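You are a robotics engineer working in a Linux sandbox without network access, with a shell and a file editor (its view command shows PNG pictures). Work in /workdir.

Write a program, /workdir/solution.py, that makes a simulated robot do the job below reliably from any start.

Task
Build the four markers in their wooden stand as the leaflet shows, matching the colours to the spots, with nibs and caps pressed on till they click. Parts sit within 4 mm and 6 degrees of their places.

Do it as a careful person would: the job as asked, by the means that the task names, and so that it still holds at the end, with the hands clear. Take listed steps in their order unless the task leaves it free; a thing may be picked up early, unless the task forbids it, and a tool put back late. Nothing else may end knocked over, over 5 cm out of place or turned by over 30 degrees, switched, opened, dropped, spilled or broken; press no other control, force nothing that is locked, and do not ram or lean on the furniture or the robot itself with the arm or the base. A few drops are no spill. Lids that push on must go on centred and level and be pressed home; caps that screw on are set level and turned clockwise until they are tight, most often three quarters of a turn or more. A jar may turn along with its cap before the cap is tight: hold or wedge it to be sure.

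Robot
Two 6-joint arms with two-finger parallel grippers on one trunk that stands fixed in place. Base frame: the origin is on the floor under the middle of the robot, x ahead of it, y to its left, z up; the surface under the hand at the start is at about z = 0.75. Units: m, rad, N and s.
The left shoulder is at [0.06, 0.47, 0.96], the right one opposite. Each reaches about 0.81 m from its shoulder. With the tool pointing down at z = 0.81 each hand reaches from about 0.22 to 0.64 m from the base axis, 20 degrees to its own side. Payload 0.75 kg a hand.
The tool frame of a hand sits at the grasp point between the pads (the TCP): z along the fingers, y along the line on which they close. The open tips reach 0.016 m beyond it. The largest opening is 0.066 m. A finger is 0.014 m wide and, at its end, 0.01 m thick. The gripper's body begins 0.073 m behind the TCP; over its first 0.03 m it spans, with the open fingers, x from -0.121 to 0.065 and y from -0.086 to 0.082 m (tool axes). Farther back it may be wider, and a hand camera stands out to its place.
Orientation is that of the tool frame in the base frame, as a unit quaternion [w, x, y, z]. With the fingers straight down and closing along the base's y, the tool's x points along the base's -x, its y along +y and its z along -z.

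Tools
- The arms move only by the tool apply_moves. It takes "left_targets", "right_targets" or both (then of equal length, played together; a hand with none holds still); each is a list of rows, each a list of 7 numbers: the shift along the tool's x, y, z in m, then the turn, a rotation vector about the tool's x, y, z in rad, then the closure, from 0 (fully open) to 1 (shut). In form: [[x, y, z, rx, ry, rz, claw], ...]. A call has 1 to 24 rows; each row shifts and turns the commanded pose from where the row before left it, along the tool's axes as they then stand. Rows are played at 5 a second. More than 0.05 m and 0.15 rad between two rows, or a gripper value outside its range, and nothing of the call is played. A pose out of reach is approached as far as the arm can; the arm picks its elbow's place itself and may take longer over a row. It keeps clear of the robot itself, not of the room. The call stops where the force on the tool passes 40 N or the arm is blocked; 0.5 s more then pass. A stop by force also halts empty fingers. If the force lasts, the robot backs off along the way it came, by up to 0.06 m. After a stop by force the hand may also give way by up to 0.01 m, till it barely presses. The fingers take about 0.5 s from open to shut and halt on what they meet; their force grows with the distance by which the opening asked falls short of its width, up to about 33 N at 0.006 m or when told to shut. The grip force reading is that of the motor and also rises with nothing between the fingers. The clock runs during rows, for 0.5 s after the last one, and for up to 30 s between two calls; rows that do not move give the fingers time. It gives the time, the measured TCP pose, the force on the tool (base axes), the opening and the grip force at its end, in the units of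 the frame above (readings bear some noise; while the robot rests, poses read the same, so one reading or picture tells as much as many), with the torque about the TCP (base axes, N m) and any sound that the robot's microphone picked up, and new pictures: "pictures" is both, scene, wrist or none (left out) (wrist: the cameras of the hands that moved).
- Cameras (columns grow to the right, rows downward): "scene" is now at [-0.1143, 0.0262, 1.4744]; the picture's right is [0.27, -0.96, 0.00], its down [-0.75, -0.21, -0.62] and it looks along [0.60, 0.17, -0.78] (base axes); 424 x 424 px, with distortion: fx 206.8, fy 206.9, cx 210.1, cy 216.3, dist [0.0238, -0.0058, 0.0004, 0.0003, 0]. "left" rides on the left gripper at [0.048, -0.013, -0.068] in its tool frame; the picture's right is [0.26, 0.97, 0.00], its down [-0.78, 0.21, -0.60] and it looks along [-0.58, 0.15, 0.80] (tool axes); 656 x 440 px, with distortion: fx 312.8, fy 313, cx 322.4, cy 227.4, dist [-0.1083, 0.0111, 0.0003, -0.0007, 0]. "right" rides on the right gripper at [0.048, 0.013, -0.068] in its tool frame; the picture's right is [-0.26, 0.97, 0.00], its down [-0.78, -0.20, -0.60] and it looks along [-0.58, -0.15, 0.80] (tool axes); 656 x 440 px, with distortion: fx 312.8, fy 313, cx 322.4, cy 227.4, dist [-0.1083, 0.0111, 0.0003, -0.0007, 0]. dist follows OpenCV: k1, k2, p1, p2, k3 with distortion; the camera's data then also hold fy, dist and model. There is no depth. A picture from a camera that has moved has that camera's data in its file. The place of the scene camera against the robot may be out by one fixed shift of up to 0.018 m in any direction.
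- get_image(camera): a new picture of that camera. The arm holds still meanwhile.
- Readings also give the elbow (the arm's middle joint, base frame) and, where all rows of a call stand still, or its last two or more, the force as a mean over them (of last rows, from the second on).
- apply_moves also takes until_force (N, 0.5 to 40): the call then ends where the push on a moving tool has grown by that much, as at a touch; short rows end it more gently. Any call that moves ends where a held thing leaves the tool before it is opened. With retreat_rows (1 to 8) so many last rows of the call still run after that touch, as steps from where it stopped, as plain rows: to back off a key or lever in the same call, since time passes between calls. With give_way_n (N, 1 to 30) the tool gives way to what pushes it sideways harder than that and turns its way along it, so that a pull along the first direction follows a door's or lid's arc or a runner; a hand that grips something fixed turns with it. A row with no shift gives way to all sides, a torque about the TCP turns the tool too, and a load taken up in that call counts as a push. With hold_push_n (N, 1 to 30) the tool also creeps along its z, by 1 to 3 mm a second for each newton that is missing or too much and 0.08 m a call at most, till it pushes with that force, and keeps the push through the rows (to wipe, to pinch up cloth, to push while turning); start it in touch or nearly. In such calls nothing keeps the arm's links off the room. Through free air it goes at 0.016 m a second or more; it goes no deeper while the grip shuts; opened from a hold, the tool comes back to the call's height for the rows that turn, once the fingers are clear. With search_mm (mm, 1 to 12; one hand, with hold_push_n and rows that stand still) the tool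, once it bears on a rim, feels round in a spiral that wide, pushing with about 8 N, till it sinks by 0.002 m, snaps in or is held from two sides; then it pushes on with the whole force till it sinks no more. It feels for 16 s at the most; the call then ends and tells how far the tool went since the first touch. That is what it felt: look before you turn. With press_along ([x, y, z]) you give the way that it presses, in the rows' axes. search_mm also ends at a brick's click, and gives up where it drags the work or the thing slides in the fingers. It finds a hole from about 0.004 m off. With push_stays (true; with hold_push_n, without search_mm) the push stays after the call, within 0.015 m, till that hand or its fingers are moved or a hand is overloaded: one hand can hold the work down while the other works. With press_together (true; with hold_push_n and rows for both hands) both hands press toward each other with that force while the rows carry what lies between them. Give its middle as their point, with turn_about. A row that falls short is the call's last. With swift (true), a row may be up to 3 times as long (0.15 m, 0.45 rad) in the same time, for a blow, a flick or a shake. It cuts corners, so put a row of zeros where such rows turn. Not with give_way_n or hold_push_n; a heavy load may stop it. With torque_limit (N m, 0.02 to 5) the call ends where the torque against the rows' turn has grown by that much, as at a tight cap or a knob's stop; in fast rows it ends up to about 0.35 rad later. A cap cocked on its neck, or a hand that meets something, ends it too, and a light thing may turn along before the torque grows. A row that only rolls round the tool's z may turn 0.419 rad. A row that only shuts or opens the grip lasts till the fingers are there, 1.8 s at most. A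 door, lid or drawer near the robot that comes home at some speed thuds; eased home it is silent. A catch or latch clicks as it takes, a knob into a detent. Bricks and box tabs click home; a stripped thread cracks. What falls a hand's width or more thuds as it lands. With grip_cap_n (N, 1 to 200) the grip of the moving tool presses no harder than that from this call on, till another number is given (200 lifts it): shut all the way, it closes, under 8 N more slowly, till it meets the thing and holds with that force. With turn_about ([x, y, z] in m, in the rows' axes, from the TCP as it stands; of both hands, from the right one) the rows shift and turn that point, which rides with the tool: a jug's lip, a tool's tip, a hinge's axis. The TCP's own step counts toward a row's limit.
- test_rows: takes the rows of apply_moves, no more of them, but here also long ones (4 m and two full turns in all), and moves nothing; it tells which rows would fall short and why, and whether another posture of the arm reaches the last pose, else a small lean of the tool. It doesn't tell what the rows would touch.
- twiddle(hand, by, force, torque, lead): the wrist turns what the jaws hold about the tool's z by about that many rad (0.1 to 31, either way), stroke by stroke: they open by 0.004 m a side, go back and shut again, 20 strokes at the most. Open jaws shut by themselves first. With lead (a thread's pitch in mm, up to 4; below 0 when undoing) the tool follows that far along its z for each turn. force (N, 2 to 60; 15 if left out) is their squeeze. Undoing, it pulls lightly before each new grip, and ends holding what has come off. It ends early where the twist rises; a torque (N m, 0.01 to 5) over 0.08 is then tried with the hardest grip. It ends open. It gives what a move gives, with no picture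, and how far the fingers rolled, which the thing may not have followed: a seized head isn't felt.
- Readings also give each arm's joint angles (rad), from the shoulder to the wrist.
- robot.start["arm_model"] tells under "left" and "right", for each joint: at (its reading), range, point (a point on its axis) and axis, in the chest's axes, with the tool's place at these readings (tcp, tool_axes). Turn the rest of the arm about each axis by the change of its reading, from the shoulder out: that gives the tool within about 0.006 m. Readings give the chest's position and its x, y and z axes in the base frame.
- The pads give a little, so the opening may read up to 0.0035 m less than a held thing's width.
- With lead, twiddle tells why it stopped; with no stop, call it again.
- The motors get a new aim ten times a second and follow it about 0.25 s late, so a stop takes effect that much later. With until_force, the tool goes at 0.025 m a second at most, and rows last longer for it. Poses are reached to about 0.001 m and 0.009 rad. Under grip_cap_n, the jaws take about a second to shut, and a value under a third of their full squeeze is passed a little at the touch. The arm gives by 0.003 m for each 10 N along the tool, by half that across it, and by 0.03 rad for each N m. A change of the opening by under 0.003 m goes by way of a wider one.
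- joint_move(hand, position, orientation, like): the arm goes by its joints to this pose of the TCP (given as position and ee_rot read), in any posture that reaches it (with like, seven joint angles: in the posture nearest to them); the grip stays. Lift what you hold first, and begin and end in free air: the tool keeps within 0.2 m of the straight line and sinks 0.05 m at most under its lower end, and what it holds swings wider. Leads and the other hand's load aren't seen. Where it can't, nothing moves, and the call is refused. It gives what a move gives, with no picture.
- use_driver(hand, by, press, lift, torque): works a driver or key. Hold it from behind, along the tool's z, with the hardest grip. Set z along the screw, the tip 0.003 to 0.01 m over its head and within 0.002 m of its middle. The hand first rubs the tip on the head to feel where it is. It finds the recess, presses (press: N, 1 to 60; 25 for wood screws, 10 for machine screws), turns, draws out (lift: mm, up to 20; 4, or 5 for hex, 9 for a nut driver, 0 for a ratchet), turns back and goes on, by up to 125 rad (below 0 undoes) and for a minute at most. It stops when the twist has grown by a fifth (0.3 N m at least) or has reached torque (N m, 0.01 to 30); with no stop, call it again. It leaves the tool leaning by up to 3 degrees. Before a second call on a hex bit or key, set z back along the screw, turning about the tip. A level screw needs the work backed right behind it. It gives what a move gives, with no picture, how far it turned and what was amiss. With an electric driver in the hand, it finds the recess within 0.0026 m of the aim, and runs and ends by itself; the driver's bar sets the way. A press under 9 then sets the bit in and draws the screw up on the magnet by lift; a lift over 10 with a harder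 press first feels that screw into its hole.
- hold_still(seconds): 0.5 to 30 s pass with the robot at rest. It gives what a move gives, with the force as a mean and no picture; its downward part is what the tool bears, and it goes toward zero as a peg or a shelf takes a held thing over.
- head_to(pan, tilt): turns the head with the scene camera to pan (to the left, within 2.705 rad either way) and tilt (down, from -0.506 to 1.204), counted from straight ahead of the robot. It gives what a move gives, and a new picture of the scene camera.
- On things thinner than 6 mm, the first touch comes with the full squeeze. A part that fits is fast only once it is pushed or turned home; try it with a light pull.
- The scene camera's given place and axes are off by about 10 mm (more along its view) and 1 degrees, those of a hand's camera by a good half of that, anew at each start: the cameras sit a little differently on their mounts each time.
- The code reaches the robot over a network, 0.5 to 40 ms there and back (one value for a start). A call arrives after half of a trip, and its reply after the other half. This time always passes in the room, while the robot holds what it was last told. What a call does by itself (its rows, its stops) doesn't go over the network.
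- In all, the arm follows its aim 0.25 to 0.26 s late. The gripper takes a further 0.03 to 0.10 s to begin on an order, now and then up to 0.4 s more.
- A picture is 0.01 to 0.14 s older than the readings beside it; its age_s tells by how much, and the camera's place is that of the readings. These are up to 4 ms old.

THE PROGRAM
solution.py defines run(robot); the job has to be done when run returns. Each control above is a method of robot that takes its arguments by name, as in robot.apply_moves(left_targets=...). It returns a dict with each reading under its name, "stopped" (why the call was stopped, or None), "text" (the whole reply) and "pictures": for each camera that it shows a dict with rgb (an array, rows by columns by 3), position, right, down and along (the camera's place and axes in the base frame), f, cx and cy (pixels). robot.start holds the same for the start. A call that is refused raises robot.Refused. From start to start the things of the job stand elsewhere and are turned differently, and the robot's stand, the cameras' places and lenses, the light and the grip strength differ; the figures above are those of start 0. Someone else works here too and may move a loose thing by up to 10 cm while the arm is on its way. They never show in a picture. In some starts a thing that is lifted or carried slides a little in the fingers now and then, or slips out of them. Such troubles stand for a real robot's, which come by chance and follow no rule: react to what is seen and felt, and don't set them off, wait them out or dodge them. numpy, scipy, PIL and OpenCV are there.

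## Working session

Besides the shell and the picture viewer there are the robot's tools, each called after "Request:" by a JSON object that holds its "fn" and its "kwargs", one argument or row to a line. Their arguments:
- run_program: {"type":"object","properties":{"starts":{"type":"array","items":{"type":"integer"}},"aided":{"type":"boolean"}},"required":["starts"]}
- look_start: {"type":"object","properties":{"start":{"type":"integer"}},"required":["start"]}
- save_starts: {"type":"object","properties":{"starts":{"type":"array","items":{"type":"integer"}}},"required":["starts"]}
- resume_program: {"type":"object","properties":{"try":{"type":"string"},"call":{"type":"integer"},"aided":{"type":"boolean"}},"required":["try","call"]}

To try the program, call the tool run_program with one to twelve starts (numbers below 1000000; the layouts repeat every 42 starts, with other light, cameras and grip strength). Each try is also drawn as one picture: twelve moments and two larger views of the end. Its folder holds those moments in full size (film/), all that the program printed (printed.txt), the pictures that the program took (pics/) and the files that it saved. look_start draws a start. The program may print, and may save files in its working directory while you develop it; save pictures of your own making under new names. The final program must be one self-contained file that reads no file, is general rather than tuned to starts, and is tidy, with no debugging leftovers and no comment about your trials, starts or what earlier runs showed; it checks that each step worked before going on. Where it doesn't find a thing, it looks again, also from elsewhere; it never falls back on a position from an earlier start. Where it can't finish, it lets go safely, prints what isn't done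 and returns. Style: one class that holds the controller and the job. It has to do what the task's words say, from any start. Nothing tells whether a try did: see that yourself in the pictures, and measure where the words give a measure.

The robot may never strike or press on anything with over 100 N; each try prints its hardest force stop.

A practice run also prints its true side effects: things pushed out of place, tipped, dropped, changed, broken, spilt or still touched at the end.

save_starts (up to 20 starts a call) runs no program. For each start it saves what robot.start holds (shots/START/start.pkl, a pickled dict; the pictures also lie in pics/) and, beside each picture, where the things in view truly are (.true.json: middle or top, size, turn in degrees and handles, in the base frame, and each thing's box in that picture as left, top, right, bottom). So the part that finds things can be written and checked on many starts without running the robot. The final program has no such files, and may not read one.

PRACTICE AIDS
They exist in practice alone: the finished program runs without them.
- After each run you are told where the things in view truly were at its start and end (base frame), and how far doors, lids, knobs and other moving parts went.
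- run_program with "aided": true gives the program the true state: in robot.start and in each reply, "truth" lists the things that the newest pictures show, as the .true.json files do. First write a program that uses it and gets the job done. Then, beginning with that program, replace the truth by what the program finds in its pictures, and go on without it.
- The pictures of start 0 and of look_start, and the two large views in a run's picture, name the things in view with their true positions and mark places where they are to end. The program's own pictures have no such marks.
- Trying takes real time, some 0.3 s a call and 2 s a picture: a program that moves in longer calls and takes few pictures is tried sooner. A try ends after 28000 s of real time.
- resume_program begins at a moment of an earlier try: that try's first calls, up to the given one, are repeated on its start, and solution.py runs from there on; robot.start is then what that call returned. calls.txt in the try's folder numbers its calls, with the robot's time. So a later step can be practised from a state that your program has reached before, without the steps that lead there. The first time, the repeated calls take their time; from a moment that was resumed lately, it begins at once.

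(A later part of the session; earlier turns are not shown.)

```bash
cd /workdir; sed -n 1,420p solution.py
```

```text
"""Builds the four markers of the kit in their wooden stand.

One Kalman filter holds the errors of both arms and their cameras and the pose of every thing of
the kit. It is fed by fitting the outlines of the things to the pictures of the hand cameras.
The arms are steered joint by joint, allowing for their sag and play.
"""
import math
from contextlib import suppress
from functools import cache
from itertools import islice, permutations, product
from types import SimpleNamespace

import cv2
import numpy as np
from numpy.linalg import inv, norm, solve
from scipy.spatial.distance import cdist
from scipy.spatial.transform import Rotation

MM, DEG = 1e-3, np.pi / 180
TABLE = 0.75
UP = np.array([0.0, 0.0, 1.0])


class Record(SimpleNamespace):
    """Named values; records are the same only if they are one and the same."""
    __eq__, __ne__, __hash__ = object.__eq__, object.__ne__, object.__hash__


# ---------------------------------------------------------------------------------- rigid motions


def turn(vector):
    """The rotation matrix of a rotation vector."""
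    angle = math.hypot(*vector)
    x, y, z = (float(part) / (angle or 1) for part in vector)
    s, c = math.sin(angle), math.cos(angle)
    k = 1 - c
    return np.array([[c + k * x * x, k * x * y - s * z, k * x * z + s * y],
                     [k * x * y + s * z, c + k * y * y, k * y * z - s * x],
                     [k * x * z - s * y, k * y * z + s * x, c + k * z * z]])


def pose(position=(0, 0, 0), axes=np.eye(3)):
    T = np.zeros((4, 4))
    T[:3, :3], T[:3, 3], T[3, 3] = axes, position, 1
    return T


def motion(step):
    """The pose made by a shift and a rotation vector."""
    return pose(step[:3], turn(step[3:]))


def step_between(A, B):
    """Shift and rotation vector from pose A to pose B, in the axes of A."""
    T = inv(A) @ B
    return np.r_[T[:3, 3], Rotation.from_matrix(T[:3, :3]).as_rotvec()]


def shifted(A, B):
    """Whether two poses differ by more than a plan allows for."""
    step = step_between(A, B)
    return norm(step[:3]) > 8 * MM or norm(step[3:]) > 7 * DEG


def upright(position=(0, 0, 0), yaw=0.0):
    return pose(position, turn(UP * yaw))


def raised(T, height):
    return pose(UP * height) @ T


def yaw_of(T):
    return np.arctan2(T[1, 0] - T[0, 1], T[0, 0] + T[1, 1])


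def apply(T, points):
    """Points in the base of one pose, or of each of a stack of poses."""
    moved = np.asarray(points) @ np.swapaxes(T[..., :3, :3], -1, -2)
    return moved + (T[:3, 3] if T.ndim == 2 else T[..., None, :3, 3])


def adjoint(T):
    R = T[:3, :3]
    return np.block([[R, np.cross(T[:3, 3], R.T).T], [np.zeros((3, 3)), R]])


def tool_axes(yaw, tilt):
    """Fingers down, swung forward by tilt with the camera below them, then turned by yaw."""
    return turn(UP * yaw) @ turn([0, np.pi - tilt, 0])


def ramp(x, zero, one):
    return np.clip((x - zero) / (one - zero), 0, 1)


# --------------------------------------------------------------------------------------- the arms

SHOULDER = {"left": np.array([0.06, 0.47, 0.96]), "right": np.array([0.06, -0.47, 0.96])}
PARKED = {"left": pose([0.3, 0.56, 1.06], tool_axes(0.3, 0.2)),
          "right": pose([0.3, -0.56, 1.06], tool_axes(-0.3, 0.2))}
SHARED_REACH = np.array([[0.25, -0.25], [0.6, 0.25]])
JOINT_SIGNS = {"left": np.array([-1, 1, 1, -1, 1, -1]), "right": np.ones(6)}
CAMERA_MOUNT = {"left": [0.0474, -0.0127, -0.0682, -0.5438, -0.4179, 1.2641],
                "right": [0.0474, 0.0127, -0.0682, -0.4481, -0.5825, 1.7593]}
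JOINT_RANGE = np.array([[-3.05, -1.81, 0.035, -3.05, -1.83, -3.05],
                        [3.05, 1.22, 3.1, 3.05, 2.19, 3.05]])
JOINT_AXES = np.eye(3)[[2, 1, 1, 2, 1, 2]]
JOINT_LEVERS = np.array([0.81, 0.81, 0.5, 0.2, 0.2, 0])
UPPER_ARM, FOREARM, HAND = np.array([0.06, 0, 0.3]), 0.3, 0.1997
FULL_OPENING, ARM_BERTH, LEAST_BEND, WRIST_BEND = 66 * MM, 25 * MM, 0.35, 0.25
DRIFT = np.array([1.2, 1.2, 1.5, 2, 2, 2]) * 1e-3


def chain(side, q):
    """The tool's pose, each joint's axis and a point on it, and the weight's lever about it."""
    R, place, axes, points = np.eye(3), SHOULDER[side], [], []
    for axis, angle, link in zip(JOINT_AXES, q, (0 * UP, UPPER_ARM, FOREARM * UP, 0 * UP, 0 * UP, HAND * UP)):
        R = R @ turn(axis * angle)
        axes.append(R @ axis)
        points.append(place)
        place = place + R @ link
    axes, points = np.array(axes), np.array(points)
    masses = ((1.2, points[2], 2), (1.0, points[3], 3), (0.9, place - 0.1 * R[:, 2] - 0.01 * R[:, 0], 6))
    levers = sum(kg * (at - points) * (np.arange(6) < joints)[:, None] for kg, at, joints in masses)
    load = levers[:, 0] * axes[:, 1] - levers[:, 1] * axes[:, 0]
    return Record(T=pose(place, R), axes=axes, points=points, load=load)


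def joints_for(side, T, near=np.zeros(6)):
    """The joint angles for tool poses, in the wrist posture closest to near; NaN out of reach."""
    x, y, z = np.moveaxis(T[..., :3, 3] - HAND * T[..., :3, 2] - SHOULDER[side], -1, 0)
    upper, kink = norm(UPPER_ARM), np.arctan2(UPPER_ARM[0], UPPER_ARM[2])
    cosine = (x * x + y * y + z * z - upper ** 2 - FOREARM ** 2) / (2 * upper * FOREARM)
    elbow, waist = np.arccos(np.where(abs(cosine) < 1, cosine, np.nan)), np.arctan2(y, x)
    lean = np.arctan2(np.hypot(x, y), z) - np.arctan2(FOREARM * np.sin(elbow), upper + FOREARM * cosine)
    sin, cos, sin0, cos0 = np.sin(lean + elbow), np.cos(lean + elbow), np.sin(waist), np.cos(waist)
    forearm = np.stack([cos * cos0, cos * sin0, -sin, -sin0, cos0, 0 * sin, sin * cos0, sin * sin0, cos], -1)
    M = np.moveaxis(forearm.reshape(*T.shape[:-2], 3, 3) @ T[..., :3, :3], (-2, -1), (0, 1))
    one, other = (np.stack([waist, lean - kink, elbow + kink, np.arctan2(s * M[1, 2], s * M[0, 2]),
                            s * np.arccos(np.clip(M[2, 2], -1, 1)), np.arctan2(s * M[2, 1], -s * M[2, 0])], -1)
                  for s in (1, -1))
    return np.where((norm(one - near, axis=-1) <= norm(other - near, axis=-1))[..., None], one, other)


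def joints_along(side, start, end, near=np.zeros(6)):
    """The joint angles at end, after a straight shift from start that keeps the tool's axes."""
    for T in np.linspace(start, end, 6):
        near = joints_for(side, T, near)
    return near


def route(start, end):
    """Joint waypoints, none far from the last. The forearm rolls only while the wrist is bent."""
    def bent(q, sign):
        return np.r_[q[:4], sign * max(sign * q[4], WRIST_BEND), q[5]]

    last = np.copysign(1, end[4])
    first = last if abs(start[4]) < WRIST_BEND else np.sign(start[4])
    stops = [start, bent(start, first), bent(end, last), end]
    if first != last:
        middle = start + (end - start) * start[4] / (start[4] - end[4])
        stops[2:2] = [bent(middle, first), bent(middle, last)]
    return [q for a, b in zip(stops, stops[1:]) if abs(b - a).max() > 1e-6
            for q in np.linspace(a, b, 2 + int(abs(b - a).max() / 1.1))[1:]] or [end]


def gap_to_body(points):
    """Distances to the robot's deck and to the feet of its shoulders."""
    x, y, z = np.moveaxis(points, -1, 0)
    shoulder = np.hypot(x - SHOULDER["left"][0], abs(y) - SHOULDER["left"][1])
    return np.minimum(*(np.hypot(beside.clip(0), above.clip(0))
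                        for beside, above in ((x - 0.19, z - 0.84), (shoulder - 0.125, z - 0.9))))


def joint_lag(load, heading):
    """How far each joint comes to rest beyond its command: sag by weight, less friction."""
    sag = np.array([0, 1.5, 0, 0, -1, 0]) + np.array([0, 22, 8, 100, 75, 0]) * load
    friction = np.array([2.7, 7.5, 5.5, 4, 4, 5.5]) + np.array([0, 12, 3.5, 25, 25, 0]) * abs(load)
    return (sag - heading * friction) * 1e-3


# ----------------------------------------------------------------------------------------- shapes

ORANGE, PURPLE, GREEN, BLUE, VIVID, WOOD, DARK, WHITE, OWN, SHADE = range(10)
COLOUR_NAMES = ("orange", "purple", "green", "blue")
AROUND = np.array([[np.cos(a), np.sin(a)] for a in (np.arange(32) + 0.5) * np.pi / 16])


def ring(z, half_x, half_y=None, corner=None):
    """A rounded rectangle at height z, or a circle."""
    half_y, corner = half_y or half_x, corner or half_x
    outline = np.sign(AROUND) * [half_x - corner, half_y - corner] + 1.002 * corner * AROUND
    return np.c_[outline, np.full(len(AROUND), z)]


def edge_samples(start, end, normals, colours):
    """Rows of point, direction, the normals and colours of the faces on both sides, and length."""
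    length = norm(end - start)
    count = int(np.ceil(length / (3 * MM)))
    return [[*(start + (k + 0.5) / count * (end - start)), *(end - start) / length,
             *normals[0], *normals[1], *colours, length / count] for k in range(count)]


def loft(*levels):
    """A shape through outlines in mm, each given with the colour of the faces above it."""
    V = np.array([outline for outline, _ in levels], float) * MM
    colours = [levels[0][1]] + [colour for _, colour in levels]
    before = np.roll(V, 1, axis=1)
    sides = np.cross((V - before)[1:] + (V - before)[:-1], np.diff(V + before, axis=0))
    sides /= norm(sides, axis=2, keepdims=True)
    flat = np.tile(UP, (1, V.shape[1], 1))
    N = np.concatenate([-flat, sides, flat])
    edges, solids = [], []
    for k, outline in enumerate(V):
        height = V[k + 1, 0, 2] - outline[0, 2] if k + 1 < len(V) else 0
        for j, corner in enumerate(outline):
            edges += edge_samples(before[k, j], corner, N[k:k + 2, j], colours[k:k + 2])
            if height > 1.5 * MM:
                edges += edge_samples(V[k + 1, j], corner, N[k + 1, [j, (j + 1) % len(outline)]],
                                      2 * [colours[k + 1]])
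        if height > 2.5 * MM:
            walls = np.c_[sides[k], np.sum(sides[k] * outline, 1)][::1 if len(outline) < 8 else 2]
            solids.append(np.vstack([walls, [*UP, V[k + 1, 0, 2]], [*-UP, -outline[0, 2]]]))
    low, high = V.min((0, 1)), V.max((0, 1))
    return Record(edges=np.array(edges), solids=solids, middle=(low + high) / 2, radius=norm(high - low) / 2)


def wooden_block(half_x, half_y, height):
    """Its sides merge with their shadow, so only the outline of its top is fitted."""
    return loft((ring(0, half_x, half_y, 3.3), SHADE), (ring(height - 0.4, half_x, half_y, 3.3), WOOD),
                (ring(height, half_x - 0.4, half_y - 0.4, 2.9), WOOD))


def stand_shape():
    shape = wooden_block(110, 37.5, 36)
    square = np.array([[1, 1, 0], [1, -1, 0], [-1, -1, 0], [-1, 1, 0]]) * 10.5 * MM
    for places, rim, colours in ((SPOTS, ring(0.1, 8.95) * MM, (WOOD, VIVID)), (HOLES, square, (SHADE, WOOD))):
        for place, (start, end) in product(places, zip(np.roll(rim, 1, axis=0), rim)):
            shape.edges = np.vstack([shape.edges, edge_samples(place + start, place + end, (UP, UP), colours)])
    return shape


def finger_shape(sign):
    """A finger with its tip on y = 0; only the flanks near the tip are exact enough to be fitted."""
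    levels = []
    for z, back, front, inner, outer in FINGER_SECTIONS:
        corners = np.array([[front, inner, z], [front, outer, z], [back, outer, z], [back, inner, z]])
        levels.append(((corners * [1, sign, 1])[::sign], DARK))
    shape = loft(*levels)
    shape.edges = shape.edges[shape.edges[:, 2] > -18 * MM]
    return shape


def palm_shape():
    return loft((ring(-260, 38, 38, 10), DARK), (ring(-140, 38, 38, 10), DARK),
                (ring(-140, 95, 87, 60) - [27, 0, 0], DARK), (ring(-73, 95, 87, 60) - [27, 0, 0], DARK))


FINGER_SECTIONS = ((-68, -28, 30, 4, 26), (-48, -26, 32, 4.5, 26), (-34, -20, 17.5, 4.7, 23),
                   (-19, -14.0, 14.0, 3.25, 16.3), (15, -2.0, 7.9, 0, 1.5))
SPOTS = np.array([[x, -21.5, 36] for x in (-81, -27, 27, 81)]) * MM
HOLES = np.array([[x, 8, 36] for x in (-81, -27, 27, 81)]) * MM
RACK_TOP, TRAY_FLOOR, MAT_LENGTH = 24.7 * MM, 15 * MM, 0.72
MAT_ABOUT_RACK = np.array([[-130, -95], [175, 585]]) * MM
RACK_COLUMNS = np.array([-75, -25, 25, 75]) * MM
RACK_ROWS = {"cap": (-60 * MM, 20 * MM), "nib": (0, 20 * MM), "cartridge": (60 * MM, 5 * MM)}
SHAPES = {
    "stand": stand_shape(),
    "rack": wooden_block(79.8, 94.8, RACK_TOP / MM),
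    "leaflet": loft((ring(0, 2, 213, 1), WHITE), (ring(312, 2, 213, 1), WHITE)),
    "barrel": loft((ring(0, 9.4, 9.4, 3.1), OWN), (ring(0.5, 9.9, 9.9, 3.6), OWN),
                   (ring(51.8, 9.9, 9.9, 3.6), WHITE), (ring(66, 9.9, 9.9, 3.6), OWN),
                   (ring(79.8, 9.9, 9.9, 3.6), OWN), (ring(79.8, 7.35), OWN), (ring(87, 7.35), OWN),
                   (ring(88, 6.35), OWN)),
    "cartridge": loft((ring(0, 3), OWN), (ring(1.9, 4.9), OWN), (ring(92.1, 4.9), OWN), (ring(94, 3), OWN)),
    "nib": loft((ring(0, 10.05), DARK), (ring(25.7, 10.05), DARK), (ring(25.7, 6.3), DARK), (ring(36, 6.3), DARK),
                (ring(44.2, 2.9), WHITE), (ring(49, 2.5), WHITE), (ring(54, 0.6), WHITE)),
    "cap": loft((ring(0, 9.9), OWN), (ring(36, 9.9), OWN), (ring(38, 7.9), OWN)),
}

LENGTH = {"barrel": 88 * MM, "cartridge": 94 * MM, "nib": 54 * MM, "cap": 38 * MM}
RADIUS = {"barrel": 10 * MM, "cartridge": 5 * MM, "nib": 10 * MM, "cap": 10 * MM}
COLOUR_BAND = {"barrel": 52 * MM, "cartridge": 94 * MM, "nib": 36 * MM, "cap": 38 * MM}


def probes(kind):
    """Points of a thing with the colour that they should show (weight > 0) or should not."""
    if kind == "stand":
        rows = [(*spot, VIVID, 4) for spot in SPOTS]
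        rows += [(x * MM, y * MM, 36 * MM, WOOD, 1) for x in (-102, -54, 0, 54, 102) for y in (-25, 0, 25)]
        rows += [(x * MM, y * MM, 0, WOOD, -1) for x, y in product((-130, 0, 130), (-60, 0, 60)) if x or y]
    elif kind == "leaflet":
        rows = [(0, y * MM, z * MM, WHITE, 1) for y in range(-200, 201, 40) for z in (14, 24)]
        rows += [(0, y * MM, z * MM, WHITE, -1) for y in range(-200, 201, 40) for z in (-4, -14)]
        rows += [(0, sign * y * MM, z * MM, WHITE, weight) for sign in (-1, 1) for z in (20, 60)
                 for y, weight in ((180, 1), (205, 1), (222, -1), (245, -1))]
    elif kind == "rack":
        rows = [(RACK_ROWS[part][0], y, z * MM, colour, 3) for y in RACK_COLUMNS for part, z, colour in
                (("cap", 48, VIVID), ("nib", 42, DARK), ("cartridge", 65, VIVID))]
        rows += [(x * MM, y * MM, 25 * MM, WOOD, 1) for x in (-70, -30, 30) for y in (-50, 0, 50)]
    else:
        band, wide = COLOUR_BAND[kind], RADIUS[kind] + 7 * MM
        rows = [(0, 0, z, OWN, 2) for z in np.linspace(0.12, 0.88, 5) * band]
        rows += [(x, 0, z, OWN, -1) for x in (-wide, wide) for z in (0.2 * band, 0.8 * band)]
        rows += {"barrel": [(0, 0, 59 * MM, WHITE, 2), (0, 0, 75 * MM, OWN, 2)],
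                 "nib": [(0, 0, 48 * MM, WHITE, 2)]}.get(kind, [])
    return np.array(rows)


def laid(kind, middle, yaw):
    """The pose of a part that lies with its middle at a point."""
    return upright(middle, yaw) @ motion([0, 0, 0, np.pi / 2, 0, 0]) @ pose(-LENGTH[kind] / 2 * UP)


def on_edge(kind, T):
    """Whether a part is a barrel that lies on one of its edges. It is then held across its corners."""
    return kind == "barrel" and min(abs(T[2, :2])) > np.sin(18 * DEG)


def width_to_grip(kind, T):
    return 2 * RADIUS[kind] + 5 * MM * on_edge(kind, T)


def top_of(part):
    return max(apply(part.T, [0 * UP, LENGTH[part.kind] * UP])[:, 2]) + RADIUS[part.kind] * (abs(part.T[2, 2]) < 0.5)


def rides_on(frame, other):
    return frame is other or frame is not None and rides_on(frame.parent, other)


def name_of(thing):
    return f"{COLOUR_NAMES[thing.colour]} {thing.kind}" if thing.colour < VIVID else thing.kind


def make_seat(parent, base, hole=None, gate=0, entry=0, drops=(0,)):
    """A place for a part. Over it lie: a tight fit at gate, a first touch at entry, heights to let go."""
    return Record(parent=parent, base=base, hole=hole, gate=gate, entry=entry, drops=drops)


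def seat_pose(seat):
    return seat.parent.T @ seat.base if seat.parent else seat.base


def part_balls(kind):
    radius = RADIUS[kind]
    return np.array([(0, 0, z, radius) for z in np.linspace(radius, LENGTH[kind] - radius, 7)])


@cache
def gripper_balls(side, opening):
    """Balls (x, y, z, radius) in the tool's frame that cover the hand and the pinch between the fingers' roots."""
    sections, balls = np.array(FINGER_SECTIONS, float), []
    for z in (13, 8, 3, -3, -10, -19, -30, -42, -55):
        back, front, inner, outer = (np.interp(z, sections[:, 0], sections[:, k]) for k in range(1, 5))
        radius = max(3, (outer - inner) / 2)
        balls += [(x, sign * (opening / MM / 2 + inner + radius), z, radius)
                  for x in (back + radius, (back + front) / 2, front - radius) for sign in (1, -1, 0)[:2 + (z < -25)]]
    camera_y = -14 if side == "left" else 14
    balls += [(52, camera_y, -76, 16), (32, camera_y, -84, 10)]
    balls += [(x, y, -93, 20) for x in (-8, 8) for y in range(-66, 67, 22)]
    balls += [(x, y, -116, 19) for x in (-104, -86) for y in (-8, 8)] + [(-55, 0, -118, 18)]
    balls += [(0, 0, z, 36) for z in (-130, -165, -200)]
    return np.array(balls) * MM


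# --------------------------------------------------------------------------------------- pictures

FINGER_TINT, LEAST_PATCH = np.array([1.02, 1, 0.97]), 15


def make_view(picture):
    """A picture with its lens."""
    image = cv2.GaussianBlur(picture["rgb"].astype(np.float32) / 255, (0, 0), 0.6)
    lens = np.array([[picture["f"], 0, picture["cx"]], [0, picture["fy"], picture["cy"]], [0, 0, 1]])
    return Record(image=image, lens=lens, dist=np.array(picture["dist"], float))


def white_balance(picture):
    """Gains against a hand camera's colour cast, which shows most on the grey fingers low in its picture."""
    image = make_view(picture).image
    lower = cv2.blur(image[len(image) // 2:], (5, 5)).reshape(-1, 3)
    grey = lower[lower.sum(1) <= np.percentile(lower.sum(1), 30)].mean(0)
    return (FINGER_TINT * grey[1] / grey) ** 0.75


def balanced_hsv(image, gains):
    """Hue, saturation and value after the gains; what is overexposed stays so."""
    clipped = ramp(image, 0.94, 1)
    image = np.minimum(image * np.maximum(gains, clipped + (1 - clipped) * gains), 1)
    return cv2.split(cv2.cvtColor(image.astype(np.float32), cv2.COLOR_RGB2HSV))


def colour_maps(hue, sat, val):
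    """For each colour, how well each pixel of a hand camera's picture fits it."""
    def near(centre, width):
        return ramp(abs((hue - centre + 180) % 360 - 180), width + 8, width) * ramp(val, 0.08, 0.16)

    # The mat is a paler blue than the blue parts. Bright light washes all colours out, and glossy
    # sides take on the mat's hue.
    bluish = (near(208, 16) > 0.5) & (sat > 0.08) & (val > 0.45)
    mat = np.median(sat[bluish]) if bluish.sum() > 8000 else 0.25
    rich = sat + 0.08 * ramp(val, 0.9, 1)
    shaded = 0.4 * near(270, 65) * ramp(val, 0.5, 0.4)
    sheen = 0.7 * near(140, 35) * ramp(sat, 0.14, 0.22) * ramp(val, 0.72, 0.64)
    redder = np.clip(27 + 5 * ramp(val, 0.98, 1) - hue, -9, 6) / 60
    maps = [near(20, 13) * ramp(rich + redder, 0.45, 0.55),
            np.maximum(near(297, 36) * ramp(rich, 0.2, 0.3), shaded),
            np.maximum(near(96, 24) * ramp(rich, 0.3, 0.42), sheen),
            np.maximum(near(219, 14) * ramp(sat, mat + 0.08, mat + 0.18), shaded)]
    maps += [np.max(maps, 0), near(40, 20) * ramp(rich, 0.08, 0.16) * ramp(sat, 0.65, 0.55),
             ramp(val, 0.62, 0.45) * ramp(sat * val, 0.18, 0.11), ramp(sat, 0.35, 0.18) * ramp(val, 0.35, 0.5)]
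    return np.array(maps, np.float32)


def project(view, points):
    """Pixels of points given in the camera's axes."""
    x, y = np.moveaxis(points[..., :2] / np.maximum(points[..., 2:], MM), -1, 0)
```

```bash
cd /workdir; sed -n 1310,1775p solution.py
```

```text
            parent, base = self.stand, pose([*HOLES[hole, :2], low])
        else:
            parent, base = self.parts[self.hole_colours[hole]], pose(low * UP)
        return make_seat(parent, base, hole, gate - low, entry - low, np.array(DROPS[kind]) * MM)

    def open_holes(self, kind):
        return [hole for hole in range(4) if not any(part.kind == kind and part.hole == hole for part in self.parts)]

    def plan_hole(self, kind, hole):
        """The best move toward filling a hole. A grip that keeps failing is given up."""
        seat, held = self.seat_of(kind, hole), [arm.held for arm in self.arms if arm.held]
        parts = [part for part in held or self.parts
                 if part.kind == kind and part.hole is None and part.colour in (DARK, self.hole_colours[hole])]
        best = best_of(self.plan_moves(part, [seat])[0] for part in parts if not (held and part.failures % 4 == 3))
        if best.merit < 0.3:
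            best = best_of([best, *(self.plan_relay(part, seat) for part in parts)])
        return best

    def next_move(self, kind):
        """The move that is easiest and least in the way of those to come. Fallen parts go first."""
        def blocks(plan, later):
            plan, later = plan.sequel or plan, later.sequel or later
            hand = gripper_balls(later.arm.side, 2 * RADIUS[kind] + 8 * MM)
            centres = apply(seat_pose(plan.seat), part_balls(kind)[:, :3])
            gaps = norm(apply(later.end, hand[:, :3]) - centres[:, None], axis=2) - hand[:, 3] - RADIUS[kind]
            return plan is not later and gaps.min() < 7 * MM

        def worth(plan):
            fallen = plan.part.strayed and plan.part.T[2, 2] < 0.5
            return plan.merit + 4 * fallen - 6 * sum(blocks(plan, later) for later in plans)

        plans = []
        for hole in self.open_holes(kind):
            for caution in (1, 0):
                self.caution = caution
                plan = self.plan_hole(kind, hole)
                if plan is not NO_PLAN:
                    plans.append(plan)
                    break
        self.caution = 1
        if not plans:
            for part in self.parts:
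                part.lost |= part.kind == kind and part.parent is None
            raise Setback(f"no way to bring a {kind} to its place")
        return max(plans, key=worth)

    def viewpoint(self, arm, target, yaw, tilt, distance):
        """The tool's pose at which its camera has a point in the free upper part of its picture."""
        axes, mount = tool_axes(yaw, tilt), np.array(CAMERA_MOUNT[arm.side][:3])
        return pose(target - axes @ (mount + distance * np.array([-0.36, -9 * mount[1], 0.92])), axes)

    def side_view(self, holder, target, low):
        """A pose from which the other hand sees a point while the holder comes down to low.

        Each failure with the held part leads to another one.
        """
        arm = self.other(holder)
        ways = np.array(list(product(np.arange(-120, 121, 10) * DEG, (25 * DEG, 40 * DEG), (0.22, 0.26, 0.3, 0.36))))
        poses = np.array([self.viewpoint(arm, target, *way) for way in ways])
        across = abs(np.sin(ways[:, 0] - np.arctan2(low[1, 2], low[0, 2])))
        merits = self.merit(arm, poses, FULL_OPENING, 0) + across - 4 * ways[:, 2] + 0.5 * ways[:, 1]
        merits[self.clearance(self.hand_balls(arm), poses) < 30 * MM] = -np.inf
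        descent = np.linspace(holder.q, joints_for(holder.side, low, holder.q), 3)
        views = (poses[k] for k in np.argsort(-merits) if merits[k] > -np.inf
                 and self.arms_gap(holder, descent, joints_for(arm.side, poses[k])) > ARM_BERTH + 5 * MM)
        first = 3 * holder.held.failures
        return next((T for T in islice(views, first, first + 20) if self.free_way(arm, T)), None)

    # --------------------------------------------------------------------------------- taking stock

    def look_down(self, arm, place, yaw=0.0, tilt=0.0, distance=0.34):
        """Looks at a place on the table, more aslant than asked if the reach requires it."""
        self.park(self.other(arm))
        for more in np.arange(0, 41, 5) * DEG:
            T = self.viewpoint(arm, np.r_[place[:2], TABLE], yaw, tilt + more, distance)
            if joints_for(arm.side, T)[2] > 0.5:
                break
        self.travel(arm, self.above(arm, T, 0))
        self.play(arm, [arm.command] * 2)
        return self.look(arm)

    def look_at(self, arm, place, swerve, tilt, distance=0.31):
        """Like look_down, with swerve and tilt in degrees from the arm's own direction."""
        bearing = np.arctan2(*(place[:2] - SHOULDER[arm.side][:2])[::-1])
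        return self.look_down(arm, place, bearing + swerve * DEG, tilt * DEG, distance)

    def add_kit(self):
        """Sets up the things of the kit: the parts in the rack ride on it, all else is still to be found."""
        self.stand, self.rack = (self.add_frame(kind, None, pose(), np.zeros(6), SHAPES[kind])
                                 for kind in ("stand", "rack"))
        self.parts = [self.add_frame("barrel", None, pose(), np.zeros(6), SHAPES["barrel"], colour)
                      for colour in range(4)]
        self.parts += [self.add_frame(kind, self.rack, pose([x, y, z]), IN_RACK, SHAPES[kind],
                                      DARK if kind == "nib" else VIVID)
                       for kind, (x, z) in RACK_ROWS.items() for y in RACK_COLUMNS]
        for thing in (self.stand, self.rack, *self.parts):
            thing.lost, thing.failures, thing.strayed = thing.parent is None, 0, False
            thing.hole = thing.clicked_at = None
        self.refresh()

    def discover(self, view):
        """Searches a picture for whatever of the kit is unknown."""
        for finger in view.camera.parent.fingers:
            finger.seen = finger.seen or (self.match(view, finger) or 0) >= GOOD_FIT
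        # Marks repeat along a block, so it counts as found only where all four colours show on it.
        if self.stand.seen and self.hole_colours is None:
            self.hole_colours = self.read_colours(view, apply(self.stand.T, SPOTS[:, None] + MM * UP))
            self.stand.lost = self.hole_colours is None
        for kind, needed in (("cap", 4), ("cartridge", 3)):
            row = [part for part in self.parts if part.kind == kind and part.colour == VIVID]
            if row and self.rack.seen and not self.rack.lost:
                along = np.outer([0.25, 0.5, 0.8], LENGTH[kind] * UP)
                colours = self.read_colours(view, np.array([apply(part.T, along) for part in row]), needed)
                self.rack.lost = kind == "cap" and colours is None
                for part, colour in zip(row, colours or ()):
                    part.colour = colour
        for part in self.parts:
            if part.lost and self.leaflet:
                self.find(view, part)

    def scan(self, arm, y, found):
        """Looks at the mat around one side coordinate until found() holds. Returns the last view."""
        for shift, distance in (((-2, 0), 36), ((-8, 0), 33), ((4, 0), 33), ((-2, 5), 29), ((-2, -5), 29),
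                                ((-10, 6), 33), ((-10, -6), 33), ((6, 6), 33), ((6, -6), 33),
                                ((-2, 14), 34), ((-2, -14), 34)):
            place = np.array([self.mat[:, 0].mean(), y]) + np.array(shift) / 100
            view = self.look_down(arm, place, distance=distance / 100)
            self.discover(view)
            if found():
                return view
        raise Setback("a part of the kit was not found")

    def cross_check(self):
        """Ties the arms together: each looks at the block that the other one has found."""
        pending = list(zip(self.arms, (self.rack, self.stand)))
        for swerve in (0, 25, -25):
            for arm, block in pending[:]:
                self.look_at(arm, block.T[:3, 3], swerve, 0, 0.33)
                if block.seen:
                    pending.remove((arm, block))
        if pending:
            raise Setback(f"the two cameras do not agree on the {pending[0][1].kind}")

    def overview(self, attempt):
        """Where to look for the kit: on its mat as the head sees it or, every other time, wherever both arms reach."""
        if attempt % 2:
            return SHARED_REACH
        reply = self.robot.start
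        if attempt:
            for arm in self.arms:
                self.park(arm)
            reply = self.robot.head_to(pan=0.15, tilt=1.1 - 0.15 * attempt)
        return self.find_mat(reply["pictures"]["scene"])

    def survey(self, attempt):
        """Finds the kit, and learns the errors of both arms from several views of it."""
        left, right = self.arms
        for arm in self.arms:
            self.swing(arm, joints_for(arm.side, self.above(arm, arm.T, 1.05)))
        self.mat = self.overview(attempt)
        self.add_kit()
        views = [self.scan(right, self.mat[0, 1] + 0.11, lambda: all(part.colour != VIVID for part in self.parts))]
        for swerve, tilt in ((-35, 20), (35, 20)):
            self.look_at(right, self.rack.T[:3, 3], swerve, tilt)
        # The rack is taped to the mat, so from now on it tells best where the mat lies.
        self.mat = self.rack.T[:2, 3] + MAT_ABOUT_RACK
        views.append(self.scan(left, self.mat[:, 1].mean(), lambda: self.hole_colours))
        self.find_leaflet(views)
        for swerve, tilt in ((-35, 20), (35, 20)):
            self.look_at(left, self.stand.T[:3, 3], swerve, tilt)
        self.scan(left, self.mat[1, 1] - 0.12, lambda: not any(part.lost for part in self.parts))
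        barrels = np.array([apply(part.T, part.shape.middle) for part in self.parts[:4]])
        self.tray = self.add_frame("tray", None, pose([*barrels[:, :2].mean(0), TABLE]), np.zeros(6),
                                   wooden_block(55, np.ptp(barrels[:, 1]) / 2 / MM + 35, TRAY_FLOOR / MM))
        self.refresh()
        self.cross_check()
        self.calibrated, self.stand.confirmed = True, self.stand.T

    def find_in_seats(self, view, part):
        """Tries whether a part has dropped into a free seat. Nibs and caps then sit on it loosely."""
        if part is self.stand:
            return False
        kept = part.parent, part.base, part.lost, self.covariance.copy()
        seats = [self.seat_of(part.kind, hole) for hole in self.open_holes(part.kind)] + self.rack_seats(part)
        pressed = part.kind in PRESSED
        for seat, height in product(seats, (0, 8 * MM) if pressed else [0]):
            deviations = spread(1.5, 4, 3, 0) if pressed and seat.hole is not None else spread(0.5, 0.6, 0.5, 1)
            self.put(part, seat.parent, raised(seat.base, height), deviations)
            marks = probes(part.kind)
            marks = apply(part.T, marks[(marks[:, 3] == OWN) & (marks[:, 4] > 0), :3][-1])
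            shows = self.colour_at(view, marks[None], part.colour)[0] > 0.5
            least = GOOD_FIT if seat.hole is None else SURE_FIT
            if shows and (self.match(view, part, least) or 0) >= least:
                home = part.clicked_at if pressed else self.hole_colours.index(part.colour)
                part.hole = home if seat.hole == home else None
                return True
        part.parent, part.base, part.lost, self.covariance = kept
        self.refresh()
        return False

    def search(self, thing):
        """Looks for a lost thing from where it was last seen outward. A further view has to bear a find out."""
        last = thing.T[:3, 3].copy()
        places = sorted(product(self.rack.T[0, 3] + np.array([-0.07, 0.09]), np.arange(-0.3, 0.6, 0.17)),
                        key=lambda place: norm(place - last[:2]))
        for count, place in enumerate([last, last, *places, *places[:5]]):
            arm = min(self.arms, key=lambda arm: abs(SHOULDER[arm.side][1] - place[1]) + 0.5 * bool(arm.held))
            swerve, tilt = ((-30, -10), (30, 12))[count % 2]
            try:
                view = self.look_at(arm, np.array(place), swerve, tilt, 0.32)
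                if not thing.lost or self.find_in_seats(view, thing) or self.find(view, thing):
                    for swerve, tilt in ((-swerve, 15), (0, 0), (swerve, 25)):
                        found = thing.T
                        self.look_at(arm, found[:3, 3], swerve, tilt, 0.28)
                        if thing.seen and not shifted(found, thing.T):
                            thing.confirmed = thing.T
                            return
            except self.setbacks:
                self.regroup()
            thing.lost, thing.hole = True, None
        raise Setback(f"the {name_of(thing)} was not found")

    # ------------------------------------------------------------------------------------- the job

    def pick(self, plan):
        """Comes down on a part in two stages, each with a look at it, then grips and lifts it."""
        arm, part = plan.arm, plan.part
        planned = part.T

        def goal(height):
            return self.above(arm, raised(part.T @ plan.grip, height), 0, LEAST_BEND)

        def come_down(height, pace):
            self.drive(arm, goal(height), pace)
            if height < over and arm.T[2, 3] > goal(height)[2, 3] + 7 * MM:
                raise Setback(f"the hand met something on its way to the {name_of(part)}")

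        self.park(self.other(arm))
        over = top_of(part) + 28 * MM - goal(0)[2, 3]
        self.travel(arm, goal(over + 10 * MM))
        arm.opening = plan.opening
        for height in (over, 12 * MM):
            come_down(height, 15 * MM)
            self.look(arm)
            if part.seen is False:
                part.lost = True
                raise Setback(f"the {name_of(part)} is not where it was")
            gap = self.clearance(self.hand_balls(arm), goal(0), self.touchable(part, plan.opening))
            if shifted(planned, part.T) or gap < -2 * MM:
                raise Setback(f"things have shifted around the {name_of(part)}")
        come_down(0, 6 * MM)
        self.close_gently(arm)
        if not -4 * MM < arm.width - width_to_grip(part.kind, planned) < 2 * MM:
            part.lost = part.parent is None or part.failures > 0
            raise Setback(f"the fingers did not close on the {name_of(part)}")
        self.take_hold(arm, part, on_edge(part.kind, planned))
        self.rise(arm, arm.T[2, 3] + LIFT[part.kind], 6 * MM)
        self.look(arm)

    def take_hold(self, arm, part, by_corners):
        """The pads centre the part between them and turn its sides or its corners against themselves."""
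        T = inv(arm.T) @ part.T
        axis = T[:3, 2] * [1, 0, 1] / norm(T[:3, 2] * [1, 0, 1])
        across = np.array([0.0, 1.0, 0.0])
        held = pose(T[:3, 3] * [1, 0, 1], np.c_[np.cross(across, axis), across, axis])
        arm.held = part
        part.strayed |= part.parent is None
        self.put(part, arm, held @ upright(yaw=45 * DEG * by_corners), np.zeros(6))
        pinch = part.T @ pose(-(axis @ held[:3, 3]) * UP)
        self.loosen(part, np.array([0.7 * MM, 0.3 * MM, 0.7 * MM, 0.7 * DEG, 1.2 * DEG, 0.5 * DEG]), pinch)

    def tool_over(self, plan, height):
        """The tool's pose that holds the part at a height over its seat."""
        T = seat_pose(plan.seat)
        spin = yaw_of(inv(T) @ plan.end @ plan.part.base)
        if plan.part.kind == "barrel":
            spin = np.round(spin / (90 * DEG)) * 90 * DEG
        return raised(T @ upright(yaw=spin), height) @ inv(plan.part.base)

    def miss(self, plan):
        """From the seat to the lower end of the part."""
        return plan.part.T[:3, 3] - seat_pose(plan.seat)[:3, 3]

    def line_up(self, plan):
        """Brings the part to just above its seat, with the other hand looking on from the side."""
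        arm, part, seat = plan.arm, plan.part, plan.seat
        place, grip = seat_pose(seat), part.base
        self.park(self.other(arm))
        tallest = max([top_of(other) for other in self.parts if other.hole is not None] + [place[2, 3] + seat.entry])
        self.travel(arm, self.above(arm, self.tool_over(plan, tallest + 22 * MM - place[2, 3]), 0))
        side = self.side_view(arm, place[:3, 3] + (seat.entry + 10 * MM) * UP, self.tool_over(plan, plan.drop))
        watchers = [arm]
        if side is not None:
            self.travel(self.other(arm), side)
            self.play(self.other(arm), [self.other(arm).command] * 2)
            watchers.append(self.other(arm))
        heights = [None, seat.entry + 12 * MM] + 3 * [seat.gate + 4 * MM]
        stand_seen = seat.hole is None
        for count, height in enumerate(heights):
            if count > 2:
                self.drive(arm, self.tool_over(plan, height + 5 * MM), 5 * MM)
            if count:
                self.drive(arm, self.tool_over(plan, height), (15 if count == 1 else 5) * MM)
            self.unsettle(part, 0.3, 0.4)
            for watcher in watchers[-1 if count > 1 else 0:]:
                if watcher is not arm:
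                    self.loosen(part, spread(0, 0, lift=4))
                self.look(watcher)
                stand_seen = stand_seen or self.stand.seen
            if part.seen is False and seat.parent:
                raise Setback(f"the {name_of(part)} cannot be made out in the hand")
            if self.stand.seen is False or not stand_seen or shifted(self.stand.confirmed, self.stand.T):
                self.stand.lost = True
                raise Setback("the stand is not where it was")
            if shifted(place, seat_pose(seat)) or shifted(grip, part.base):
                raise Setback(f"the {name_of(part)} or its seat has shifted")
            if count > 1 and norm(self.miss(plan)[:2]) < 1.5 * MM:
                break
        return watchers[-1]

    def clicked_home(self, plan):
        return self.clicked and self.miss(plan)[2] < 12 * MM

    def feed(self, plan, heights):
        """Lowers the part through the heights, and wiggles it wherever it does not follow."""
        arm, part, seat = plan.arm, plan.part, plan.seat
        aim, goals = arm.q, [self.tool_over(plan, seat.gate + 2 * MM)]

        def stuck():
            return not self.clicked_home(plan) and self.miss(plan)[2] > max(height, 0) + 3.5 * MM

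        for height in heights:
            goal = self.tool_over(plan, height)
            aim, goals = self.steer(arm, aim, goals + [goal], 4 * MM), []
            if stuck() and self.miss(plan)[2] < max(seat.drops) + MM:
                return
            back = np.arctan2(*-self.miss(plan)[1::-1])
            for swerve in (0, 120, 240, 60, 300, 180) if seat.gate else ():
                if stuck():
                    aside = pose(turn(UP * (back + swerve * DEG)) @ [2.5 * MM, 0, 0])
                    aim = self.steer(arm, aim, [aside @ goal], 2 * MM)
            if stuck():
                # Both ends of a cap look alike, so one that was picked up loose may be upside down.
                if part.strayed and part.kind == "cap" and self.miss(plan)[2] > seat.gate - 4 * MM:
                    part.base = part.base @ motion([0, 0, LENGTH[part.kind], 0, np.pi, 0])
                raise Setback(f"the {name_of(part)} did not go in")
            if self.clicked_home(plan):
                return
            self.clicked = False

    def lower(self, plan):
        """Lowers the part into its seat. Nibs and caps are pressed ever harder till they click."""
        pressed = plan.seat.hole is not None and plan.part.kind in PRESSED
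        end = -MM if pressed else plan.drop
        heights = [*np.arange(plan.seat.gate - 8 * MM, end + 4 * MM, -12 * MM), end]
        self.clicked = False
        try:
            self.feed(plan, heights + pressed * [*np.arange(-4, -26, -3) * MM])
        except Setback:
            if not (plan.arm.held and self.clicked_home(plan)):
                raise
        self.play(plan.arm, [self.command_for(plan.arm, plan.arm.q)])
        if pressed and not self.clicked:
            raise Setback(f"the {name_of(plan.part)} did not click")

    def let_go(self, plan):
        """Opens the fingers and lifts them clear of the part, which now rides on its seat."""
        arm, part, seat = plan.arm, plan.part, plan.seat
        spin = np.round(yaw_of(inv(seat_pose(seat)) @ part.T) / (90 * DEG)) * 90 * DEG
        if seat.hole is None:
            deviations = IN_RACK if seat.parent else spread(2, 0.1, 0.2, 3)
        else:
            deviations = IN_STAND if part.kind == "barrel" else ON_BARREL
        arm.held, part.hole, part.clicked_at = None, seat.hole, seat.hole
        self.put(part, seat.parent, seat.base @ upright(yaw=spin), deviations)
        self.unsettle(self.stand, 1, 0.5)
        self.set_opening(arm, 2 * RADIUS[part.kind] + 10 * MM)
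        self.rise(arm, top_of(part) + 32 * MM)
        self.set_opening(arm, FULL_OPENING)

    def move(self, plan):
        """Takes a part to its seat and makes sure that it is there."""
        part = plan.part
        if part.parent is not plan.arm:
            self.pick(plan)
        watcher = self.line_up(plan)
        self.stand.confirmed = self.stand.T
        self.lower(plan)
        self.let_go(plan)
        self.look(watcher)
        if part.seen is False:
            part.lost, part.hole = True, None
            raise Setback(f"the {name_of(part)} did not stay in its place")

    def regroup(self):
        """After a setback: frees the hands and lifts them clear."""
        for arm in self.arms:
            with suppress(*self.setbacks):
                if not arm.held and arm.opening == 0:
                    self.set_opening(arm, arm.width + 14 * MM)
                self.rise(arm, min(arm.T[2, 3] + 60 * MM, 0.95), 6 * MM)
                if not arm.held:
                    self.set_opening(arm, FULL_OPENING)

    def build(self):
        """Fills the stand, one kind of part after the other."""
        patience, troubled = 25, False
        for kind in SEATS:
            while self.open_holes(kind):
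                plan = None
                try:
                    if troubled:
                        self.regroup()
                    for thing in (self.stand, *self.parts):
                        if thing.lost:
                            self.search(thing)
                    if self.open_holes(kind):
                        plan = self.next_move(kind)
                        self.move(plan)
                    troubled = False
                except self.setbacks as setback:
                    print(f"Setback: {setback}")
                    patience, troubled = patience - (1 if plan else 7), True
                    if plan:
                        plan.part.failures += 1
                    if patience < 0:
                        raise Setback("there were too many setbacks") from None

    def withdraw(self):
        """Sets down what is still held, in up to three attempts, and takes both hands away."""
        for arm in 3 * self.arms:
            with suppress(*self.setbacks):
                if arm.held:
                    self.regroup()
                    self.stand.confirmed = self.stand.T
                    plan = best_of(plan for places in filter(None, self.resting_places(arm.held))
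                                   for plan in self.plan_moves(arm.held, places))
                    if plan is not NO_PLAN:
                        self.move(plan)
        for arm in self.arms:
            with suppress(*self.setbacks):
                self.park(arm)

    def take_stock(self):
        """Surveys the kit, from the beginning again if the pictures do not add up."""
        for attempt in range(6):
            try:
                return self.survey(attempt)
            except self.setbacks as setback:
                print(f"Setback: {setback}")
                self.forget()
        raise Setback("the kit could not be made out")

    def work(self):
        """Does the job, or tells what is left undone, and takes the hands away."""
        try:
            self.take_stock()
            self.build()
        except Setback as setback:
            missing = [name_of(part) for part in self.parts if part.hole is None] or ["all"]
            print(f"Not finished, as {setback}. Not in place: {', '.join(missing)}.")
        self.withdraw()


def run(robot):
    MarkerBuilder(robot).work()
```

```bash
cd /workdir; sed -n 540,708p runs/074_start275183/calls.txt | awk '{printf "%s:%s:%s ", $1,$2,$4} END {print ""}'; ls runs/074_start275183/pics/*.png | tail -45 | xargs -n1 basename | tr '\n' ' '; cat mont.py
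```

```text
540:799.9:get_image 541:801.7:apply_moves 542:803.9:apply_moves 543:805.3:apply_moves 544:807.6:apply_moves 545:807.6:get_image 546:811.4:apply_moves 547:812.7:joint_move 548:814.0:joint_move 549:815.3:joint_move 550:816.8:apply_moves 551:818.5:joint_move 552:820.1:joint_move 553:821.0:apply_moves 554:821.0:get_image 555:821.6:get_image 556:823.8:apply_moves 557:823.8:get_image 558:824.4:get_image 559:826.7:apply_moves 560:826.7:get_image 561:828.6:apply_moves 562:830.0:apply_moves 563:830.0:get_image 564:832.3:apply_moves 565:834.0:apply_moves 566:835.5:apply_moves 567:836.2:apply_moves 568:837.4:apply_moves 569:839.9:apply_moves 570:841.0:apply_moves 571:841.0:get_image 572:844.8:joint_move 573:846.4:joint_move 574:847.8:apply_moves 575:849.2:joint_move 576:850.6:joint_move 577:852.1:joint_move 578:854.6:apply_moves 579:855.9:apply_moves 580:855.9:get_image 581:857.7:apply_moves 582:857.7:get_image 583:860.2:apply_moves 584:863.3:apply_moves 585:864.4:apply_moves 586:865.3:apply_moves 587:867.7:apply_moves 588:868.5:joint_move 589:870.2:apply_moves 590:871.5:apply_moves 591:871.5:get_image 592:873.4:apply_moves 593:873.4:get_image 594:875.2:apply_moves 595:877.8:apply_moves 596:878.7:apply_moves 597:881.0:apply_moves 598:881.0:get_image 599:884.8:apply_moves 600:886.2:joint_move 601:887.6:joint_move 602:888.9:joint_move 603:890.5:apply_moves 604:892.0:joint_move 605:893.5:joint_move 606:894.4:apply_moves 607:894.4:get_image 608:895.7:get_image 609:897.8:apply_moves 610:897.8:get_image 611:898.9:get_image 612:901.4:apply_moves 613:901.5:get_image 614:904.2:apply_moves 615:906.0:apply_moves 616:907.5:apply_moves 617:908.6:apply_moves 618:909.4:apply_moves 619:910.5:apply_moves 620:913.0:apply_moves 621:914.1:apply_moves 622:914.1:get_image 623:917.9:joint_move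 624:919.4:joint_move 625:920.8:apply_moves 626:922.2:joint_move 627:923.7:joint_move 628:925.1:joint_move 629:928.9:apply_moves 630:930.2:apply_moves 631:930.2:get_image 632:932.0:apply_moves 633:932.0:get_image 634:934.2:apply_moves 635:936.9:apply_moves 636:937.8:apply_moves 637:940.1:apply_moves 638:940.1:get_image 639:944.1:apply_moves 640:945.5:joint_move 641:946.8:joint_move 642:948.4:apply_moves 643:950.1:joint_move 644:951.7:joint_move 645:952.6:apply_moves 646:952.7:get_image 647:953.0:get_image 648:955.4:apply_moves 649:955.4:get_image 650:955.8:get_image 651:958.2:apply_moves 652:958.2:get_image 653:960.8:apply_moves 654:962.4:apply_moves 655:963.9:apply_moves 656:964.6:apply_moves 657:965.7:apply_moves 658:968.1:apply_moves 659:969.2:apply_moves 660:969.2:get_image 661:971.9:joint_move 662:973.5:joint_move 663:975.2:apply_moves 664:976.5:joint_move 665:977.8:joint_move 666:979.1:joint_move 667:981.8:apply_moves 668:983.1:apply_moves 669:983.1:get_image 670:985.1:apply_moves 671:985.1:get_image 672:987.0:apply_moves 673:989.8:apply_moves 674:990.7:apply_moves 675:993.1:apply_moves 676:993.1:get_image 677:995.0:apply_moves 678:996.3:joint_move 679:997.6:joint_move 680:998.9:joint_move 681:1002.9:apply_moves 682:1004.7:joint_move 683:1006.5:joint_move 684:1010.5:apply_moves 685:1011.4:apply_moves 686:1011.4:get_image 687:1012.0:get_image 688:1014.2:apply_moves 689:1014.2:get_image 690:1014.8:get_image 691:1017.4:apply_moves 692:1017.4:get_image 693:1019.5:apply_moves 694:1021.0:apply_moves 695:1021.0:get_image 696:1023.7:apply_moves 697:1025.4:apply_moves 698:1026.9:apply_moves 699:1027.7:apply_moves 700:1028.6:apply_moves 701:1030.9:apply_moves 702:1032.0:apply_moves 703:1032.0:get_image 704:1034.1:joint_move 705:1035.4:joint_move 706:1036.6:joint_move 707:1038.5:joint_move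 708:1040.3:joint_move 
568_left.png 569_right.png 571_right.png 574_right.png 582_right.png 591_left.png 593_left.png 598_left.png 608_left.png 609_right.png 611_left.png 612_right.png 614_right.png 617_right.png 625_right.png 634_left.png 636_left.png 646_left.png 648_left.png 653_left.png 662_left.png 663_right.png 665_left.png 666_right.png 668_right.png 678_right.png 687_left.png 689_left.png 694_left.png 702_left.png 703_right.png 705_left.png 706_right.png 709_right.png 717_right.png 726_left.png 728_left.png 733_left.png 744_left.png 745_right.png 747_left.png 748_right.png 750_right.png 753_right.png 761_right.png import sys
from PIL import Image, ImageDraw
# usage: mont.py out cols scale rot files...
out,cols,sc,rot=sys.argv[1],int(sys.argv[2]),float(sys.argv[3]),int(sys.argv[4])
ims=[]
for f in sys.argv[5:]:
    im=Image.open(f).convert('RGB')
    if rot: im=im.rotate(rot,expand=True)
    im=im.resize((int(im.width*sc),int(im.height*sc)),Image.LANCZOS)
    ImageDraw.Draw(im).text((3,3),f.split('/')[-1],fill=(255,0,0))
    ims.append(im)
w=max(i.width for i in ims);h=max(i.height for i in ims)
W=Image.new('RGB',(w*cols,h*((len(ims)+cols-1)//cols)))
for i,im in enumerate(ims): W.paste(im,((i%cols)*w,(i//cols)*h))
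W.save(out)
```

```bash
cd /workdir; p=runs/074_start275183/pics; python mont.py /tmp/k.png 3 0.8 0 $p/625_right.png $p/634_left.png $p/636_left.png $p/646_left.png $p/648_left.png $p/653_left.png
```

```text
(no output)
```

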